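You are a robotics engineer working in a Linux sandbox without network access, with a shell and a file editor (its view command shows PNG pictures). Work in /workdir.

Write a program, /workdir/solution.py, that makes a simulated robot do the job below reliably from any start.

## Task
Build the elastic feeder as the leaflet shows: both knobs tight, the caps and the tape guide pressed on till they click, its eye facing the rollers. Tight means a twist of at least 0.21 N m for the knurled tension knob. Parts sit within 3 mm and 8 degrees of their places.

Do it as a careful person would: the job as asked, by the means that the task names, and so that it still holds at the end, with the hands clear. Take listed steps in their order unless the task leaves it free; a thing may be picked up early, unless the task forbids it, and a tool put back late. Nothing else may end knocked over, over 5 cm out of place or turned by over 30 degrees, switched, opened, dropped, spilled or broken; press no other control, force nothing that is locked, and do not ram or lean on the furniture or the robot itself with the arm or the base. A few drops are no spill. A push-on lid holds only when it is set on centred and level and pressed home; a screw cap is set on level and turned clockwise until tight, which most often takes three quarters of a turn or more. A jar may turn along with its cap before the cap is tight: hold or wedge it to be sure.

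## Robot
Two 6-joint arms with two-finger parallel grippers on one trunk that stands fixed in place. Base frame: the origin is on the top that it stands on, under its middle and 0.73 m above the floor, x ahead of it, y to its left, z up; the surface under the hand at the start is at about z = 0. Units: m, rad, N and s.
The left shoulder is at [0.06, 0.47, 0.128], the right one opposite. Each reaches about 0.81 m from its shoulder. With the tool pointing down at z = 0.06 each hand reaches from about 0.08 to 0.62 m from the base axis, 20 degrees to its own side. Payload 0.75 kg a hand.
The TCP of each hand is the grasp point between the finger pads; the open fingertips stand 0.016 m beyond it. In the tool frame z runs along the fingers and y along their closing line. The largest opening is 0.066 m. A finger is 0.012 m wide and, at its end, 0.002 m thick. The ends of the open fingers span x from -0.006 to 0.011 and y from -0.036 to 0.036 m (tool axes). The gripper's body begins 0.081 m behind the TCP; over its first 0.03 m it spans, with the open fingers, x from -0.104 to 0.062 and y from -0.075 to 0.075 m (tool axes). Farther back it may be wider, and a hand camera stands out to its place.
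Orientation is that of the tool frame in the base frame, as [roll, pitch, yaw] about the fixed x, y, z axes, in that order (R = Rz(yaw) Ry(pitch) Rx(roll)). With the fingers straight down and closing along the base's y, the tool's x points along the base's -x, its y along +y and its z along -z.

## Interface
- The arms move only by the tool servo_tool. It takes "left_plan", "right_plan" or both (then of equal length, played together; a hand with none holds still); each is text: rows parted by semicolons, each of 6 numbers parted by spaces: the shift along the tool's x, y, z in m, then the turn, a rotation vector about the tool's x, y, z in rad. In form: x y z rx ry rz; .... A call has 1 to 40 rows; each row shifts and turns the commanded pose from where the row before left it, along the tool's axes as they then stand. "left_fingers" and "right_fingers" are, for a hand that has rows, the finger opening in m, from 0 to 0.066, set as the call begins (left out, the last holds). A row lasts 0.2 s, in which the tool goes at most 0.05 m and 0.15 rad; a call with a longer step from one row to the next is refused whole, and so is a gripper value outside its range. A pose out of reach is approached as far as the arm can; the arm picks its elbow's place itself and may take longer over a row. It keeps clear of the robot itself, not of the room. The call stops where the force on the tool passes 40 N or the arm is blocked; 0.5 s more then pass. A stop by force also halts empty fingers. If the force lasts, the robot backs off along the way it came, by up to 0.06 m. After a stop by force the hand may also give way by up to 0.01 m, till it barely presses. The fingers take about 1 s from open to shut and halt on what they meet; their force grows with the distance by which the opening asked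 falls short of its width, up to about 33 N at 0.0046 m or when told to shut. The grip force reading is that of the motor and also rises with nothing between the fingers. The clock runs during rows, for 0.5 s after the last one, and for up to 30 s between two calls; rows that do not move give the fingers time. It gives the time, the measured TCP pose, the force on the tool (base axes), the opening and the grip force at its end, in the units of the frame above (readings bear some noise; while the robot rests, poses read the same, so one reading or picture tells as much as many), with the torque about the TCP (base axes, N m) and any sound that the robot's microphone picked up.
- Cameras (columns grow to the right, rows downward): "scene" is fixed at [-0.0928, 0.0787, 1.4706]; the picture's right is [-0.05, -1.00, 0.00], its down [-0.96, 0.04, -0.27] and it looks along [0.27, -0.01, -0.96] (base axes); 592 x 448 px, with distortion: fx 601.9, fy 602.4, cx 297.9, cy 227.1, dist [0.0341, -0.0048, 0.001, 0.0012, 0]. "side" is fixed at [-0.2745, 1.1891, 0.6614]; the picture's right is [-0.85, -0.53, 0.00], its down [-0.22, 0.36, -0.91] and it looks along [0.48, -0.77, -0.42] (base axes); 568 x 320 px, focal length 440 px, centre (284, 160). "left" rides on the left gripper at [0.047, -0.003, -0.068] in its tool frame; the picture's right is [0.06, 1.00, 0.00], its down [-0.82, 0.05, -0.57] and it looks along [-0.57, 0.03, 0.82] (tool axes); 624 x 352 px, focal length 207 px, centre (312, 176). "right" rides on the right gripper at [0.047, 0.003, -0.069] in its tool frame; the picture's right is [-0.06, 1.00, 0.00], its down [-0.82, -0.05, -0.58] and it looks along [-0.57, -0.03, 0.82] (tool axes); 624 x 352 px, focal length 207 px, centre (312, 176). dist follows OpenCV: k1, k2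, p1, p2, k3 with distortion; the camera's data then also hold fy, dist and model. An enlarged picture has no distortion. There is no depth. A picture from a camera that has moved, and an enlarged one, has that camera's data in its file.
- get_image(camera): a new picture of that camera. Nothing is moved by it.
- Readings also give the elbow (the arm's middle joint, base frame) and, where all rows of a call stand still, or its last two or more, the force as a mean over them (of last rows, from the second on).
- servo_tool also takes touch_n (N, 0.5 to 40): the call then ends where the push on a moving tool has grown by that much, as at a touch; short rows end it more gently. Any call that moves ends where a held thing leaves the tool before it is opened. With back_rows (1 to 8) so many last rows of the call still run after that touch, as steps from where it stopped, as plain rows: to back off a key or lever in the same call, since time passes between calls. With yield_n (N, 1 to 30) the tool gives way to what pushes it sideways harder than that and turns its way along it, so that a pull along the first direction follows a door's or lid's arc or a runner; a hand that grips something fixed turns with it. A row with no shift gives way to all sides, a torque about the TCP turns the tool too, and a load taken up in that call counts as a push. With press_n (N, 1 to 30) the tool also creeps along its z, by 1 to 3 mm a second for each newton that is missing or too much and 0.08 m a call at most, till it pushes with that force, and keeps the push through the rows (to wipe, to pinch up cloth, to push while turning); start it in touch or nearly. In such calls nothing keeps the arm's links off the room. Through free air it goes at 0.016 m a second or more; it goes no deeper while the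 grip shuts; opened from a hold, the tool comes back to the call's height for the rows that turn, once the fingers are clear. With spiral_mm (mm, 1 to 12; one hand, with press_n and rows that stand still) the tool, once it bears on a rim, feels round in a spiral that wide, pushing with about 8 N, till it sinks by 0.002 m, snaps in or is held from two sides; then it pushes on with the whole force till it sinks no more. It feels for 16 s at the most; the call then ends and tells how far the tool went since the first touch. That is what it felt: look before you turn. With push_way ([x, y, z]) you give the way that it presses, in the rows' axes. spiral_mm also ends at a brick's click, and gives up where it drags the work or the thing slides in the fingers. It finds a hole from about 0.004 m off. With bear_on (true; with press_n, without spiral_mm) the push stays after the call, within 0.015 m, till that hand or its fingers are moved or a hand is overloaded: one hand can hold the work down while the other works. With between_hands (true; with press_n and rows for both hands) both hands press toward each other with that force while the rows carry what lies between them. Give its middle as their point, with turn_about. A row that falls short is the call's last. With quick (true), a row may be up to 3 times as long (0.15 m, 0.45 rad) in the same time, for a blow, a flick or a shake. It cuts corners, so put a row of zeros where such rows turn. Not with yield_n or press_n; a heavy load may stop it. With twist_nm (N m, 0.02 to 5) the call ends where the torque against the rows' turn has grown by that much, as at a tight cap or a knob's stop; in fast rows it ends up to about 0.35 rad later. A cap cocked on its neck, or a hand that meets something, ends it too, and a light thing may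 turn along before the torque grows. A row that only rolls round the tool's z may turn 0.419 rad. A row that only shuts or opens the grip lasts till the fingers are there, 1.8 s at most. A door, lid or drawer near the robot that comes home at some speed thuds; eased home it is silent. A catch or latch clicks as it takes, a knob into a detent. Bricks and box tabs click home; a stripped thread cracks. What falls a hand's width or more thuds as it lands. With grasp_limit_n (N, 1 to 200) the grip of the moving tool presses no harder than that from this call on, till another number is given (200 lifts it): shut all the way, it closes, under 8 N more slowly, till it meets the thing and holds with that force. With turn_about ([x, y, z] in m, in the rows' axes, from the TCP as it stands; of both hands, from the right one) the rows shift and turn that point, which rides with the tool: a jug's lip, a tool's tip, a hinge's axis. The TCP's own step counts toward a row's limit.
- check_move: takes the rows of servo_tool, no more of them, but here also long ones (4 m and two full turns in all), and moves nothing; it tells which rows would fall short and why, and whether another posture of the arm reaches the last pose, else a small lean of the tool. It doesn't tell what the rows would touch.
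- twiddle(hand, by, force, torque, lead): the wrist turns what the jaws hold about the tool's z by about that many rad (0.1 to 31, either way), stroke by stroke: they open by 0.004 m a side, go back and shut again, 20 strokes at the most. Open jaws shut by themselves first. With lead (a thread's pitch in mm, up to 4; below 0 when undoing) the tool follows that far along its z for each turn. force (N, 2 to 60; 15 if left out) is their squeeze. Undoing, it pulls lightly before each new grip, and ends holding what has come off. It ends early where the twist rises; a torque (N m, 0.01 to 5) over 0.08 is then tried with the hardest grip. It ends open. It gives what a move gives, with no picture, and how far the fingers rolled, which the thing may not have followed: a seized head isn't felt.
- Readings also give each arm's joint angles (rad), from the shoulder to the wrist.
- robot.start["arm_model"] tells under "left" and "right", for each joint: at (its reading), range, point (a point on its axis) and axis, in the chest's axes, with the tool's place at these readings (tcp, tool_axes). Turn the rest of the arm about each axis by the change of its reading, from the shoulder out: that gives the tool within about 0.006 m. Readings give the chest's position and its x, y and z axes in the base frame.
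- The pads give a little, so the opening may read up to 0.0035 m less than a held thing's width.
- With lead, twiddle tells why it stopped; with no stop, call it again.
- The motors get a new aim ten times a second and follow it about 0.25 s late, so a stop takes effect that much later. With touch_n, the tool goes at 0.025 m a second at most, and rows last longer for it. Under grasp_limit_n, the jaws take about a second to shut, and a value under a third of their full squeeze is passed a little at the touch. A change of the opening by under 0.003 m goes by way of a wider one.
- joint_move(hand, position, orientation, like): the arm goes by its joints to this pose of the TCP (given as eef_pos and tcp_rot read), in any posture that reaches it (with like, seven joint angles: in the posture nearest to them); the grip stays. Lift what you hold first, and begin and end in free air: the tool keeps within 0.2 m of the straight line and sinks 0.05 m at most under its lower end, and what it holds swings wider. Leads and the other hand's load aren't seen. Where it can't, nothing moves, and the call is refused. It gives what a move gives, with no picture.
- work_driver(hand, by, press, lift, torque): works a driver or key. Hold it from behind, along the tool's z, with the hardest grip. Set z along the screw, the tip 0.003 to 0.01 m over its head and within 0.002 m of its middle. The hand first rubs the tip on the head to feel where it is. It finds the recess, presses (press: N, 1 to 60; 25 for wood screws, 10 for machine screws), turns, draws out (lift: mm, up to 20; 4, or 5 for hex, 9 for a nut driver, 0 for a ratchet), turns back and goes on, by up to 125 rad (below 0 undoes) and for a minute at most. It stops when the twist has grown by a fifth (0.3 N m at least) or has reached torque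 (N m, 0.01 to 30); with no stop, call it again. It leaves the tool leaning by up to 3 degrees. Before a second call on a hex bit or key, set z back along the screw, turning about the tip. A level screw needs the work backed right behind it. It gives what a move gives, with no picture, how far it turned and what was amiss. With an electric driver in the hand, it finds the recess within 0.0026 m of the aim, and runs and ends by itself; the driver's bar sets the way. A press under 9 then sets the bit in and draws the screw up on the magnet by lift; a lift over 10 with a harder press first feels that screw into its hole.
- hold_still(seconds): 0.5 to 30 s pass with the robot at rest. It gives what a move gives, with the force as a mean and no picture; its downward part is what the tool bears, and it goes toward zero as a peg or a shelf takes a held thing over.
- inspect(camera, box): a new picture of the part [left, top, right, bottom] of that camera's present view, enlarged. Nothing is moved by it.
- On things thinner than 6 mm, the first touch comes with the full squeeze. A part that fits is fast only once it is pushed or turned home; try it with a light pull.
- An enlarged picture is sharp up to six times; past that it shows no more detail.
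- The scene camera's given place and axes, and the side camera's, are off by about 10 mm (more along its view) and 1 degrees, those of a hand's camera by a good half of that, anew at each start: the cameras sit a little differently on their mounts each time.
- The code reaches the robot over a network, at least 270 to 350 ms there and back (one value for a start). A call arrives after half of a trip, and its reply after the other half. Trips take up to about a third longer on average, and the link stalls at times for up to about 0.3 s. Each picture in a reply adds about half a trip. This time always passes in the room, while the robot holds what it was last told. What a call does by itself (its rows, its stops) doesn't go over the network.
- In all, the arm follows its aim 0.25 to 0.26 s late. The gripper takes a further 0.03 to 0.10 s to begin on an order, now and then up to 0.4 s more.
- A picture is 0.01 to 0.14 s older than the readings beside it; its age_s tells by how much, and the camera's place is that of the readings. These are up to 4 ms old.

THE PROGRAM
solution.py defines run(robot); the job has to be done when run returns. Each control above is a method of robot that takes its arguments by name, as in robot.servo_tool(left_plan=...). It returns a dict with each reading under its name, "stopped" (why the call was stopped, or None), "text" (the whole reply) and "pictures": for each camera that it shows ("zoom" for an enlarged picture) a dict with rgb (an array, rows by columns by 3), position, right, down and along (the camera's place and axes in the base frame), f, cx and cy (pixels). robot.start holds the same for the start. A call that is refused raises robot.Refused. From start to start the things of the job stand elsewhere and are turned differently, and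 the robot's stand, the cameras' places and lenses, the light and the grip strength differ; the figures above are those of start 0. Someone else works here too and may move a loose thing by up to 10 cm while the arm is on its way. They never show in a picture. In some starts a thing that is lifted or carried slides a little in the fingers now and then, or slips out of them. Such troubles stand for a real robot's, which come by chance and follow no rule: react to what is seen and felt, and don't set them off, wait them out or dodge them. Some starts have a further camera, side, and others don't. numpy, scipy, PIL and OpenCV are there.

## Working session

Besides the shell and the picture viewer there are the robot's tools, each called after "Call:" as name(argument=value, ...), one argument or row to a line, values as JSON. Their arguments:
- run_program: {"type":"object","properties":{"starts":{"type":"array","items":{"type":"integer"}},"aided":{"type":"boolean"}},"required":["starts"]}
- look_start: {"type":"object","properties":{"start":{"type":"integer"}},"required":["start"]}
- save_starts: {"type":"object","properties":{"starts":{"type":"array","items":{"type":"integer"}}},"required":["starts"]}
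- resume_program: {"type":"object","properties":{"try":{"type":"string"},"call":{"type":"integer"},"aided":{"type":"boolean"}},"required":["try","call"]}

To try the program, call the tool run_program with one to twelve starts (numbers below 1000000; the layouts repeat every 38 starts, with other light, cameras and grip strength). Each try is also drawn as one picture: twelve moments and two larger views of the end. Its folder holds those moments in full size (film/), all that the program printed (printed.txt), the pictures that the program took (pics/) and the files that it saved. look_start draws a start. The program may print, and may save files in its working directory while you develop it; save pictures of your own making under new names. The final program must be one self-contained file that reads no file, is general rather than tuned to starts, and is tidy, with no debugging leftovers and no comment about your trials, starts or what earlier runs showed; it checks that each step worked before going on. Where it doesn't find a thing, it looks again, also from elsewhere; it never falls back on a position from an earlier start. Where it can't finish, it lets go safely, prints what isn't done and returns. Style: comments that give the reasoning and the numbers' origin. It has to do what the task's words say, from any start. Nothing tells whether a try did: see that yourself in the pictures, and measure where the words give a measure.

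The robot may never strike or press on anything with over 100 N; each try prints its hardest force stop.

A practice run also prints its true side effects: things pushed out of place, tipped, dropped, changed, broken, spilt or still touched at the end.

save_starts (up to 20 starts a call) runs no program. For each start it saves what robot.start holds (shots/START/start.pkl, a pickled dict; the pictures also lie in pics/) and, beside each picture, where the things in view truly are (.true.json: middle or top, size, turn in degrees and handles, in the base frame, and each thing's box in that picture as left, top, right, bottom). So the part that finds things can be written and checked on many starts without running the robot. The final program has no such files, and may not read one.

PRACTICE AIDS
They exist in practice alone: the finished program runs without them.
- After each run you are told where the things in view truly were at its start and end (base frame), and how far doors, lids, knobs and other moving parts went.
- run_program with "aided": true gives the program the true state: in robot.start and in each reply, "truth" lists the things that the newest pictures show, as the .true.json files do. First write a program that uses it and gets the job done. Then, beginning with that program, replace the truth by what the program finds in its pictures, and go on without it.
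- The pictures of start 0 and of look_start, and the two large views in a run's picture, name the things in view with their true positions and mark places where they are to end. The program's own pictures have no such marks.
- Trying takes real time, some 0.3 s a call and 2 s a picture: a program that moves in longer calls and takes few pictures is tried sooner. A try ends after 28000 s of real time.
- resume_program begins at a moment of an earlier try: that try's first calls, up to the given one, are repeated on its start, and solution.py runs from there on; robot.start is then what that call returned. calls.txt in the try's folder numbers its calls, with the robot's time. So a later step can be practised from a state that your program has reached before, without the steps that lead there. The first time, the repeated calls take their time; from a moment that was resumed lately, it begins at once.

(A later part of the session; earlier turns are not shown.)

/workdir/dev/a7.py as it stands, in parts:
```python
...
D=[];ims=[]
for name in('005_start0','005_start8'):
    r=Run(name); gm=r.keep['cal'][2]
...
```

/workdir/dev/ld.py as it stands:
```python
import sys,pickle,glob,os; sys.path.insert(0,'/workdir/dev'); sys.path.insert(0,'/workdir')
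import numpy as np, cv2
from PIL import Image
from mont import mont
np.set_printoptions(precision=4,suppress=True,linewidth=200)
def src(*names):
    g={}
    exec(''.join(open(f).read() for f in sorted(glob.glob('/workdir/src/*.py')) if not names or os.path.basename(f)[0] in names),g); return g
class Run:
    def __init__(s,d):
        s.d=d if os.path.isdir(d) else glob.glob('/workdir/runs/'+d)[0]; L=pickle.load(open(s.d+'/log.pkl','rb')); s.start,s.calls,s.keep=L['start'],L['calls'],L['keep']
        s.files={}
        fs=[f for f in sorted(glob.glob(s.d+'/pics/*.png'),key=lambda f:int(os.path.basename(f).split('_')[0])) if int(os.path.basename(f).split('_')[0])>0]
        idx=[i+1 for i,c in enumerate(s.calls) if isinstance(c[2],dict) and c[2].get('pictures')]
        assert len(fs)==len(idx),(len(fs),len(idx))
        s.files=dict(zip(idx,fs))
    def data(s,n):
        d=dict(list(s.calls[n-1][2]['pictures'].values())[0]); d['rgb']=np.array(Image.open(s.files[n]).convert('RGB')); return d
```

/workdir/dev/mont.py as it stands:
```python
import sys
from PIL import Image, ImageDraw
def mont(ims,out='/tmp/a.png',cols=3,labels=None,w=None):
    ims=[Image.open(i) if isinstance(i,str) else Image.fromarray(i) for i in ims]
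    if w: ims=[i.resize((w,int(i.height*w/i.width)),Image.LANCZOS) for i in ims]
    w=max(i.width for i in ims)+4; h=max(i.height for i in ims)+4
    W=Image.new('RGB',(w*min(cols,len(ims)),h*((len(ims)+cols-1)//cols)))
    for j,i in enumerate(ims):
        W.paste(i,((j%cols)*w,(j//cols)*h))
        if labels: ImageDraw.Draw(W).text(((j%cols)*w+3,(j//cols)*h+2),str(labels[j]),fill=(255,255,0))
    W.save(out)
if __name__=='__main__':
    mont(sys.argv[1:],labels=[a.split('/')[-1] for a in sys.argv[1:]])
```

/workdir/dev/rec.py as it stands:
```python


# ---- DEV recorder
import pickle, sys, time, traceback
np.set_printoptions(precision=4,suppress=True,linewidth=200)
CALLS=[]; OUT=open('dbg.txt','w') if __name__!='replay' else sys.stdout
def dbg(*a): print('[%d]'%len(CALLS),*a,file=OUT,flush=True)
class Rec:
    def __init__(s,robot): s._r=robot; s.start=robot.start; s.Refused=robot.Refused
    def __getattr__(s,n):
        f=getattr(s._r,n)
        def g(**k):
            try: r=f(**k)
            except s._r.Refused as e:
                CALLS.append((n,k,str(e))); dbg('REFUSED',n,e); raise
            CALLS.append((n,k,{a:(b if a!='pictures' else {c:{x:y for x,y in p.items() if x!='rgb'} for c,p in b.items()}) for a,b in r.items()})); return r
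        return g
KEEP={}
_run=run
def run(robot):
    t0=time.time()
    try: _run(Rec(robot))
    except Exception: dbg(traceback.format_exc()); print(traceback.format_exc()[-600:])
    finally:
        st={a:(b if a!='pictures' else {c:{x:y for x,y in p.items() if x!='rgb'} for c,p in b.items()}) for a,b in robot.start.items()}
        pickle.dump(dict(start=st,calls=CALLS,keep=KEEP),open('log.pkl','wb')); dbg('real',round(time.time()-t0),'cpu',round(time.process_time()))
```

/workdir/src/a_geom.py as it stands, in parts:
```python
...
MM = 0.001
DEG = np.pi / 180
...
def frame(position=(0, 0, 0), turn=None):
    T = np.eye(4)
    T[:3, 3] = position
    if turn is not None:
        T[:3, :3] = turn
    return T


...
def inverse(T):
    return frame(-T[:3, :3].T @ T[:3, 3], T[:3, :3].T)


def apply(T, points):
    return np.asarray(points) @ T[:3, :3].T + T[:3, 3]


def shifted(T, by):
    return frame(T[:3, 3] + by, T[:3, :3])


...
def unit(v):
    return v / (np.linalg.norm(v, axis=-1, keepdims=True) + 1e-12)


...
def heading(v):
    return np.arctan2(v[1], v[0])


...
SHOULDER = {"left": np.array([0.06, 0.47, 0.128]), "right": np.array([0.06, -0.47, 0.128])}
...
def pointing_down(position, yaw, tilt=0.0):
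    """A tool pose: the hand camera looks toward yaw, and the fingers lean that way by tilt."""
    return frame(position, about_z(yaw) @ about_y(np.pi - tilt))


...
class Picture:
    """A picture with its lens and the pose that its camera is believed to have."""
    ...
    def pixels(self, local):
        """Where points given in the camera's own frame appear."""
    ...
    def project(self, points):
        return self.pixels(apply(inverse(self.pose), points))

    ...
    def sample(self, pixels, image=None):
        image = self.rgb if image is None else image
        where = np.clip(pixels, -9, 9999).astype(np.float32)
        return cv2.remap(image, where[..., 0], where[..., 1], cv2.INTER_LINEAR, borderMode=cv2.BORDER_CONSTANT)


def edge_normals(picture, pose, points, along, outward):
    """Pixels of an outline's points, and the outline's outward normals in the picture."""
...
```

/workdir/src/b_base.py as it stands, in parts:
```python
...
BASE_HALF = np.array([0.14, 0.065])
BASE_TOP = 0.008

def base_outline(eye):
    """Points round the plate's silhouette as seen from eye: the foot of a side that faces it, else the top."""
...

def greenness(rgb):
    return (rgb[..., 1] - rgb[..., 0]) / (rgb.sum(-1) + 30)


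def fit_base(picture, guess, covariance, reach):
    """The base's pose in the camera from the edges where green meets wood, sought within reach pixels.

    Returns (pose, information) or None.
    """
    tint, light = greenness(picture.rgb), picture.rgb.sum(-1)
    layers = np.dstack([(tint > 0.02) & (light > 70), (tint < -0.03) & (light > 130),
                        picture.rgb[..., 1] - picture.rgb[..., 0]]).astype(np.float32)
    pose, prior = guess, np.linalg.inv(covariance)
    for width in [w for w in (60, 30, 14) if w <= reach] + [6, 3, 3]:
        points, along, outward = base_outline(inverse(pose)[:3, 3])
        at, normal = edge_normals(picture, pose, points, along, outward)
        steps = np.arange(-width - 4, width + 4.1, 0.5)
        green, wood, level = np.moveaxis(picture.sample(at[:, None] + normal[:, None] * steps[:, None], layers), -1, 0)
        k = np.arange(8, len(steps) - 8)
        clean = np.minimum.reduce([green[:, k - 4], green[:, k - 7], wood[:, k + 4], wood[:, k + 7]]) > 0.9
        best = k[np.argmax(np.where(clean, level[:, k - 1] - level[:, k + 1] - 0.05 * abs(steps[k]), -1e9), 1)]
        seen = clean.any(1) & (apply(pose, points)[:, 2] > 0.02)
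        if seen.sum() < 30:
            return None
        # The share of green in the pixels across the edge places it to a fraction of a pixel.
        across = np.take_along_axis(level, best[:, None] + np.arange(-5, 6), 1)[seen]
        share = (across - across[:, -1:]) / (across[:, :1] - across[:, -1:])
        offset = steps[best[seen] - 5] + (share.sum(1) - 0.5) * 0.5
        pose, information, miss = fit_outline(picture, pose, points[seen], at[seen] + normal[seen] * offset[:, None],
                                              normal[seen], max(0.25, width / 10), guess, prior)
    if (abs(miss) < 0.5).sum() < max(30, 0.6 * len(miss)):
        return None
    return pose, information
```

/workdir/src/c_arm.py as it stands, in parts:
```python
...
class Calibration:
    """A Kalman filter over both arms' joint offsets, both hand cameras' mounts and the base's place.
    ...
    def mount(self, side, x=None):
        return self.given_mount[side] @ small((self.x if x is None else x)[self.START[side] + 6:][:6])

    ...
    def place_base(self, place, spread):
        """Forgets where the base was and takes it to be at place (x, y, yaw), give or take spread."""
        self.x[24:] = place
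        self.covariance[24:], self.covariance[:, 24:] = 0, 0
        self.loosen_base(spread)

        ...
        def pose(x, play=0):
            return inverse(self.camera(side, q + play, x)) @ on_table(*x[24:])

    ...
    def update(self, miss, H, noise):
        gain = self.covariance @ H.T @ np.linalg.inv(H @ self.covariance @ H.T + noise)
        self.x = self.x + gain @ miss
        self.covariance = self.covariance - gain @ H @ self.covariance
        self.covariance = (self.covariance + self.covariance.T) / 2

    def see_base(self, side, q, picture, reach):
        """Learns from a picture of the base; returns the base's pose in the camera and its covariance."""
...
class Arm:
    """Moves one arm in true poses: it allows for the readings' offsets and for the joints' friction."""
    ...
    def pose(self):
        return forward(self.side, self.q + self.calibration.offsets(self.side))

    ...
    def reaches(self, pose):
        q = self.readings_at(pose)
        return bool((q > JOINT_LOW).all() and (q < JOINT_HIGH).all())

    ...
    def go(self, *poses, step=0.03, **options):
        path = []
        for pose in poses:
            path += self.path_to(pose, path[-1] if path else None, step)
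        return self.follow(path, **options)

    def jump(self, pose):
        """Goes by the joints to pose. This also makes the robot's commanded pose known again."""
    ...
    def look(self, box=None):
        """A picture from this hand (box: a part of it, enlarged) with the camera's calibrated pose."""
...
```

View /tmp/a.png

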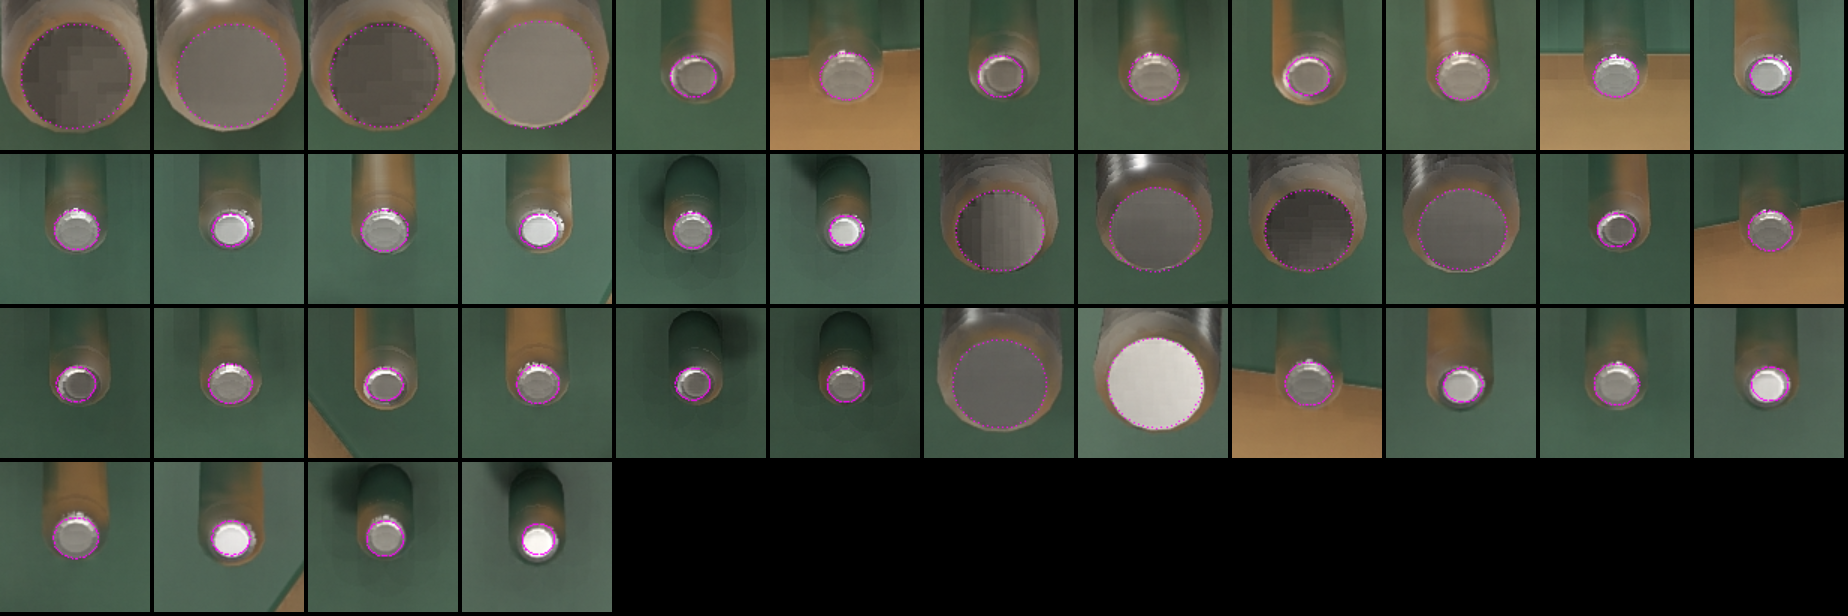

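```bash
cd /workdir; python3 - <<'EOF'
s=open('src/b_base.py').read()
a=s.index('BASE_TOP = 0.008'); b=s.index('def greenness')
s=s[:a]+'''BASE_TOP, BASE_BEVEL = 0.008, 1.0 * MM


def limb(profile, eye_out, eye_up):
    """Which corner (out, up) of a cross-section is outermost for an eye above it: that one is its outline."""
    out, up = np.array(profile).T
    widest = np.argmax((out - np.atleast_1d(eye_out)[:, None]) / np.maximum(eye_up - up, 1e-3), 1)
    return out[widest], up[widest]


def box_outline(half, top, bevel, eye):
    """Points round a bevelled box's silhouette, with the edges' directions and their outward sides."""
    parts = []
    for axis in (0, 1):
        run = np.arange(2 * MM - half[1 - axis], half[1 - axis] - 1.5 * MM, 2 * MM)
        wide = half[axis]
        section = [(wide - bevel, 0), (wide, bevel), (wide, top - bevel), (wide - bevel, top)]
        for sign in (-1, 1):
            out, up = limb(section, sign * eye[axis], eye[2])
            points, along, outward = np.zeros((3, len(run), 3))
            points[:, axis], points[:, 1 - axis], points[:, 2] = sign * out, run, up
            along[:, 1 - axis], outward[:, axis] = 1, sign
            parts.append((points, along, outward))
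    return [np.vstack(column) for column in zip(*parts)]


'''+s[b:]
s=s.replace("base_outline(inverse(pose)[:3, 3])","box_outline(BASE_HALF, BASE_TOP, BASE_BEVEL, inverse(pose)[:3, 3])")
open('src/b_base.py','w').write(s)
EOF
cat > dev/a8.py <<'EOF'
from ld import *
from scipy.optimize import least_squares
G=src(); globals().update(G)
D=pickle.load(open('/tmp/tips.pkl','rb'))
def P(d): p=Picture.__new__(Picture); p.__dict__=d; return p
for d in D: d['full']=P(d['full']); d['zo']=P(d['zo'])
for th,b in((.008,0),(.008,.001),(.008,.0015),(.008,.002),(.01,.001),(.01,.002),(.006,.001)):
    G['BASE_TOP'],G['BASE_BEVEL']=th,b; out=[];E=[]
    for d in D: d['p2']=d['rel']@fit_base(d['full'],d['pose'],np.diag([.002]*3+[.01]*3)**2,3)[0]
    for key in sorted({d['key'] for d in D}):
        V=[d for d in D if d['key']==key]
        f=lambda x:np.concatenate([(d['zo'].pixels(apply(d['p2'],x))-d['u'])/d['zo'].focal*apply(d['p2'],x)[2]*1e3 for d in V])
        o=least_squares(f,[*key,.05],x_scale=1e-3); out.append((o.x*1e3).round(2)); E+=list(o.fun)
    print(th,b,'rms mm',np.std(E).round(3),'max',np.abs(E).max().round(2),*out)
EOF
cd dev; python3 a8.py
```

```text
0.008 0 rms mm 0.285 max 0.71 [-98.06  12.31 100.77] [-18.03  12.08  99.88] [ 63.81 -42.71  56.02] [63.94 -0.25 48.81] [63.98 41.98 56.97] [120.52  -0.05  21.73]
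0.008 0.001 rms mm 0.224 max 0.52 [-98.09  12.19  99.9 ] [-18.    12.08  98.85] [ 64.06 -42.52  55.46] [63.98 -0.23 47.94] [63.97 41.89 56.11] [120.39  -0.06  21.18]
0.008 0.0015 rms mm 0.207 max 0.49 [-98.13  12.14  99.43] [-18.01  12.09  98.38] [ 64.1  -42.38  55.16] [64.   -0.22 47.51] [63.95 41.85 55.66] [120.33  -0.07  20.92]
0.008 0.002 rms mm 0.196 max 0.45 [-98.12  12.12  98.89] [-18.    12.08  97.85] [ 64.12 -42.23  54.93] [64.01 -0.21 47.07] [63.93 41.81 55.23] [120.28  -0.08  20.63]
0.01 0.001 rms mm 0.29 max 0.7 [-98.13  12.19 101.85] [-18.01  12.09 100.86] [ 63.88 -42.72  56.84] [63.95 -0.27 49.84] [63.97 41.93 58.05] [120.54  -0.05  22.73]
0.01 0.002 rms mm 0.224 max 0.51 [-98.17  12.11 100.91] [-18.02  12.08  99.9 ] [ 64.09 -42.5   56.35] [63.98 -0.24 48.98] [63.94 41.85 57.19] [120.41  -0.07  22.19]
0.006 0.001 rms mm 0.204 max 0.5 [-98.06  12.19  97.9 ] [-18.02  12.07  96.83] [ 64.14 -42.28  53.95] [64.   -0.19 46.04] [63.94 41.86 54.16] [120.27  -0.06  19.61]
```

```bash
cd /workdir; cat > dev/a9.py <<'EOF'
from ld import *
from scipy.optimize import least_squares
G=src(); globals().update(G)
D=[];ims=[]
for name in('005_start0','005_start8'):
    r=Run(name); cal=Calibration(); cal.x,cal.covariance,cal.given_mount=r.keep['cal']
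    for z in r.keep['z']:
        if z[0]=='fingers':
            pic=Picture(r.data(z[2])); D.append((pic,cal.mount(z[1]),z[4],name+z[1]))
# model: per finger polyline in tool frame (x, y beyond w/2, z), mm
x0=np.array([9.5,8,0,  6,2,16,  6,0,16,  -6,0,16,  -7,0,-5.])
def pts(x,w,sg):
    P=x.reshape(-1,3)*1e-3; P=P+[0,w/2,0]; return P*[1,sg,1]
def edges(x,w):
    out=[]
    for sg in(-1,1):
        P=pts(x,w,sg)
        for a,b in((0,1),(2,3),(3,4)):
            t=np.linspace(.12,.88,10)[:,None]; out.append((P[a]+(P[b]-P[a])*t,np.tile(unit(P[b]-P[a]),(10,1)),np.tile([[1,0,.5],[0,-sg,.3],[0,-sg,0]][[0,2,3].index(a)],(10,1))))
    return [np.vstack(c) for c in zip(*out)]
x=x0.copy(); keys=sorted({d[3] for d in D}); dm=np.zeros((4,3))
for rng in(8,4,2,2):
    obs=[]
    for pic,M,w,k in D:
        if w<.01: continue
        P,T,N=edges(x,w); pose=inverse(M)@frame(dm[keys.index(k)]*1e-3); at,n=edge_normals(pic,pose,P,T,N)
        s=np.arange(-rng-1,rng+1.1,.25); L=pic.sample(at[:,None]+n[:,None]*s[:,None]).sum(-1); g=L[:,4:]-L[:,:-4]; j=g.argmax(1)
        e=np.array([np.average(s[2:-2][max(0,a-4):a+5],weights=np.maximum(gg[max(0,a-4):a+5]-gg[a]*.3,1e-6)) for a,gg in zip(j,g)])
        obs.append((pic,M,w,k,at+n*e[:,None],n))
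    def res(v):
        out=[((pic.pixels(apply(inverse(M)@frame(v[15:].reshape(4,3)[keys.index(k)]*1e-3),edges(v[:15],w)[0]))-f)*n).sum(1)/.3 for pic,M,w,k,f,n in obs]
        return np.r_[np.concatenate(out),(v[:15]-x0)/np.array([5,5,.01, 3,.3,3, 3,3,3, 3,3,3, 5,.3,.01]),v[15:]/.5]
    o=least_squares(res,np.r_[x,dm.ravel()],loss='soft_l1'); x=o.x[:15]; dm=o.x[15:].reshape(4,3)
print(x.reshape(-1,3).round(2),dm.round(2),keys,np.median(abs(o.fun))*.3,[d[2] for d in D])
for pic,M,w,k in D:
    im=cv2.resize(pic.rgb.astype(np.uint8)[100:230,190:440],None,fx=2.5,fy=2.5)
    for p in (pic.pixels(apply(inverse(M)@frame(dm[keys.index(k)]*1e-3),edges(x,w)[0]))-[190,100]+.5)*2.5: cv2.circle(im,(int(p[0]),int(p[1])),1,(255,0,255),-1)
    ims.append(im)
mont(ims[:6])
EOF
cd dev; python3 a9.py
```

```text
[[12.38  9.32  0.  ]
 [ 8.74  2.02 17.27]
 [ 6.    0.08 15.98]
 [-0.54  0.06 15.48]
 [-8.17  2.26 -5.  ]] [[-0.06  0.01  0.02]
 [-0.74 -0.32 -1.67]
 [ 0.23  0.65  0.15]
 [ 0.69 -0.44  0.87]] ['005_start0left', '005_start0right', '005_start8left', '005_start8right'] 0.16267883231569602 [0.0661, 0.0298, 0.0001, 0.066, 0.0298, 0.0001, 0.066, 0.0298, 0.0, 0.0659, 0.0297, 0.0]
```

View /tmp/a.png

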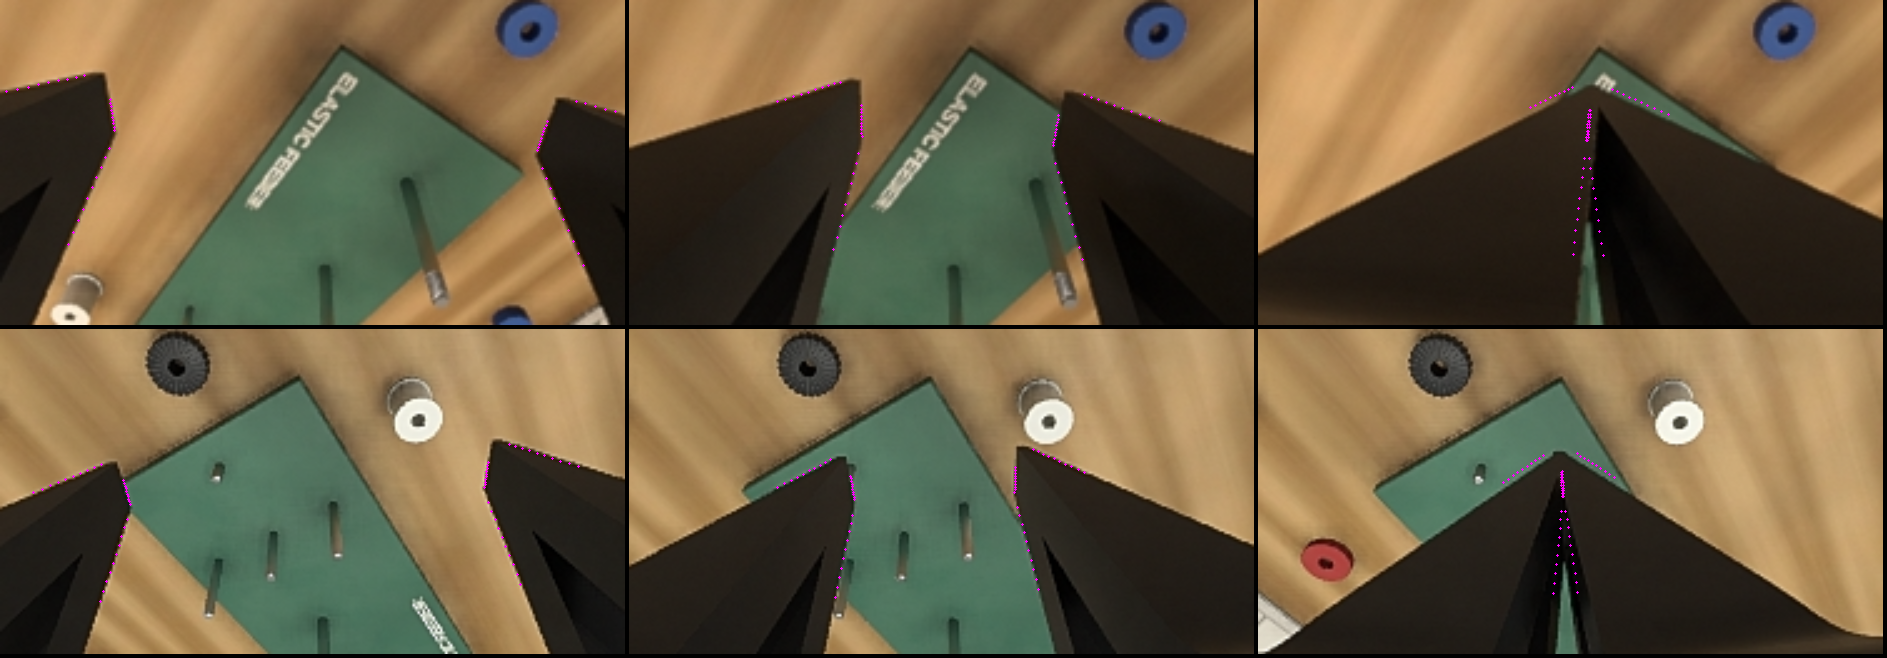

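```bash
cd /workdir
cat > dev/e3.py <<'EOF'


def run(robot):
    cal=Calibration(); arms={h:Arm(robot,h,cal) for h in('left','right')}
    T=robot.start['truth']; b=[t for t in T if t['name']=='feeder base'][0]
    cal.place_base(b['centre'][:2]+[b['yaw']*DEG],.01)
    T=T+[dict(name='guide',centre=[.203,-.203,.02],size=[.02,.02,.045]),dict(name='corner',centre=[.26,.17,.004],size=[.02,.02,.01])]
    park={'left':pointing_down([.33,.5,.28],0),'right':pointing_down([.33,-.5,.28],0)}
    for h in arms: arms[h].jump(park[h])
    KEEP['z']=[]
    for h,a in arms.items():
        c=np.array(b['centre'][:2]); hd=heading(c-SHOULDER[h][:2]); u=np.array([np.cos(hd),np.sin(hd)])
        a.jump(pointing_down([*(c-u*.1),.24],hd))
        for k,(back,z,yaw,tilt) in enumerate([(.1,.24,0,0),(.1,.2,1.3,0),(.1,.2,-1.3,0),(.02,.17,0,.45),(.2,.2,0,.3)]):
            P=pointing_down([*(c-u*back),z],hd+yaw,tilt)
            a.go(P,rest=1); pic=a.look(); f=cal.see_base(h,a.q,pic,60 if k<3 else 14)
        seen=set()
        for t in T:
            w=np.array(t['centre'])
            if t is b or (w[1]>0)!=(h=='left') or t['name'] in seen: continue
            hd=heading(w-SHOULDER[h]); u=np.array([np.cos(hd),np.sin(hd),0])
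            views=[(.13,0,.075)]+([(.1,1.2,.07),(.1,-1.2,.07),(0,0,.09),(0,1.2,.09)] if t['name']=='guide' else [])
            for back,yaw,z in views:
                u=np.array([np.cos(hd+yaw),np.sin(hd+yaw),0])
                P=pointing_down([*(w-u*back)[:2],z],hd+yaw)
                if not a.reaches(P) or w[0]>.47 and abs(w[1])<.3 or np.linalg.norm(P[:2,3]-SHOULDER[h][:2])<.17: continue
                if (abs(apply(inverse(cal.base),P[:3,3])[:2])<BASE_HALF+.06).all(): P=shifted(P,[0,0,.06])
                seen.add(t['name'])
                a.go(shifted(a.pose,[0,0,.17-a.pose[2,3]]),shifted(P,[0,0,.17-P[2,3]]),P,rest=1)
                pic=a.look(); x=pic.project(w); s=max(52,max(t['size'])*1.2/.18*207); x=np.clip(x,[s,s*.57],[623-s,351-s*.57])
                a.look([x[0]-s,x[1]-s*.56,x[0]+s,x[1]+s*.56]); KEEP['z'].append(('part',h,len(CALLS),a.q,t))
        a.go(shifted(a.pose,[0,0,.2-a.pose[2,3]])); a.jump(park[h])
    a=arms['left']; side=Picture(robot.start['pictures']['side'])
    for yaw,w in((-1.0,.066),(-1.0,.02),(.57,.066)):
        P=pointing_down([.4,.62,.12],yaw); a.go(P,rest=4,fingers=w); x=side.project(P[:3,3]+[0,0,.07])
        robot.inspect(camera='side',box=[int(max(0,x[0]-125)),int(x[1]-70),int(max(0,x[0]-125)+250),int(x[1]+70)]); KEEP['z'].append(('grip',a.pose,len(CALLS)))
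    KEEP['cal']=(cal.x,cal.covariance,cal.given_mount)
EOF
cat src/a_geom.py src/b_base.py src/c_arm.py dev/e3.py dev/rec.py > solution.py; python3 -c "import solution"
```

```text
(no output)
```

Call:
run_program(
  starts=[0],
  aided=true,
)

```text
start 0: the program ran to its end; ended at 144 s after 76 calls; force stops 0; side effects: none; picture: runs/006_start0/film.png
truly, at the start (base frame, m): feeder base middle [0.325, 0.04, 0.052], turned -90.0 degrees; brake pad middle [0.458, -0.072, 0.004], turned 61.0 degrees; spool plate middle [0.439, 0.291, 0.005], turned 11.0 degrees; black elastic spool middle [0.28, 0.525, 0.026], turned -174.0 degrees; spool collar middle [0.484, 0.085, 0.006], turned -25.0 degrees; brake pad middle [0.339, 0.405, 0.004], turned 49.0 degrees; spool plate middle [0.599, 0.422, 0.005], turned -106.0 degrees; white elastic spool middle [0.631, 0.327, 0.026], turned -9.0 degrees; spool collar middle [0.329, 0.237, 0.006], turned -53.0 degrees; small roller middle [0.217, -0.057, 0.015], turned -146.0 degrees; large roller middle [0.464, -0.245, 0.015], turned -86.0 degrees; small roller middle [0.377, -0.317, 0.015], turned -4.0 degrees; roller bridge middle [0.208, -0.329, 0.005], turned 16.0 degrees; knurled tension knob middle [0.255, -0.227, 0.008], turned -74.0 degrees; knurled tension knob middle [0.309, -0.137, 0.008], turned -93.0 degrees; pin cap middle [0.418, -0.178, 0.009], turned 156.0 degrees
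truly, at the end (base frame, m): feeder base middle [0.325, 0.04, 0.052], turned -90.0 degrees; brake pad middle [0.458, -0.072, 0.004], turned 61.0 degrees; spool plate middle [0.439, 0.291, 0.005], turned 11.0 degrees; black elastic spool middle [0.28, 0.525, 0.026], turned -174.0 degrees; spool collar middle [0.484, 0.085, 0.006], turned -25.0 degrees; brake pad middle [0.339, 0.405, 0.004], turned 49.0 degrees; spool plate middle [0.599, 0.422, 0.005], turned -106.0 degrees; white elastic spool middle [0.631, 0.327, 0.026], turned -9.0 degrees; spool collar middle [0.329, 0.237, 0.006], turned -53.0 degrees; small roller middle [0.217, -0.057, 0.015], turned -146.0 degrees; large roller middle [0.464, -0.245, 0.015], turned -86.0 degrees; small roller middle [0.377, -0.317, 0.015], turned -4.0 degrees; roller bridge middle [0.208, -0.329, 0.005], turned 16.0 degrees; knurled tension knob middle [0.255, -0.227, 0.008], turned -74.0 degrees; knurled tension knob middle [0.309, -0.137, 0.008], turned -93.0 degrees; pin cap middle [0.418, -0.178, 0.009], turned 156.0 degrees
```

```bash
cd /workdir/dev; python3 - <<'EOF'
from ld import *
r=Run('006_start0')
Z=r.keep['z']
mont([r.files[z[2]] for z in Z],labels=[(z[2],z[4]['name']) if z[0]=='part' else z[2] for z in Z],cols=4,w=480)
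EOF
```

```text
(no output)
```

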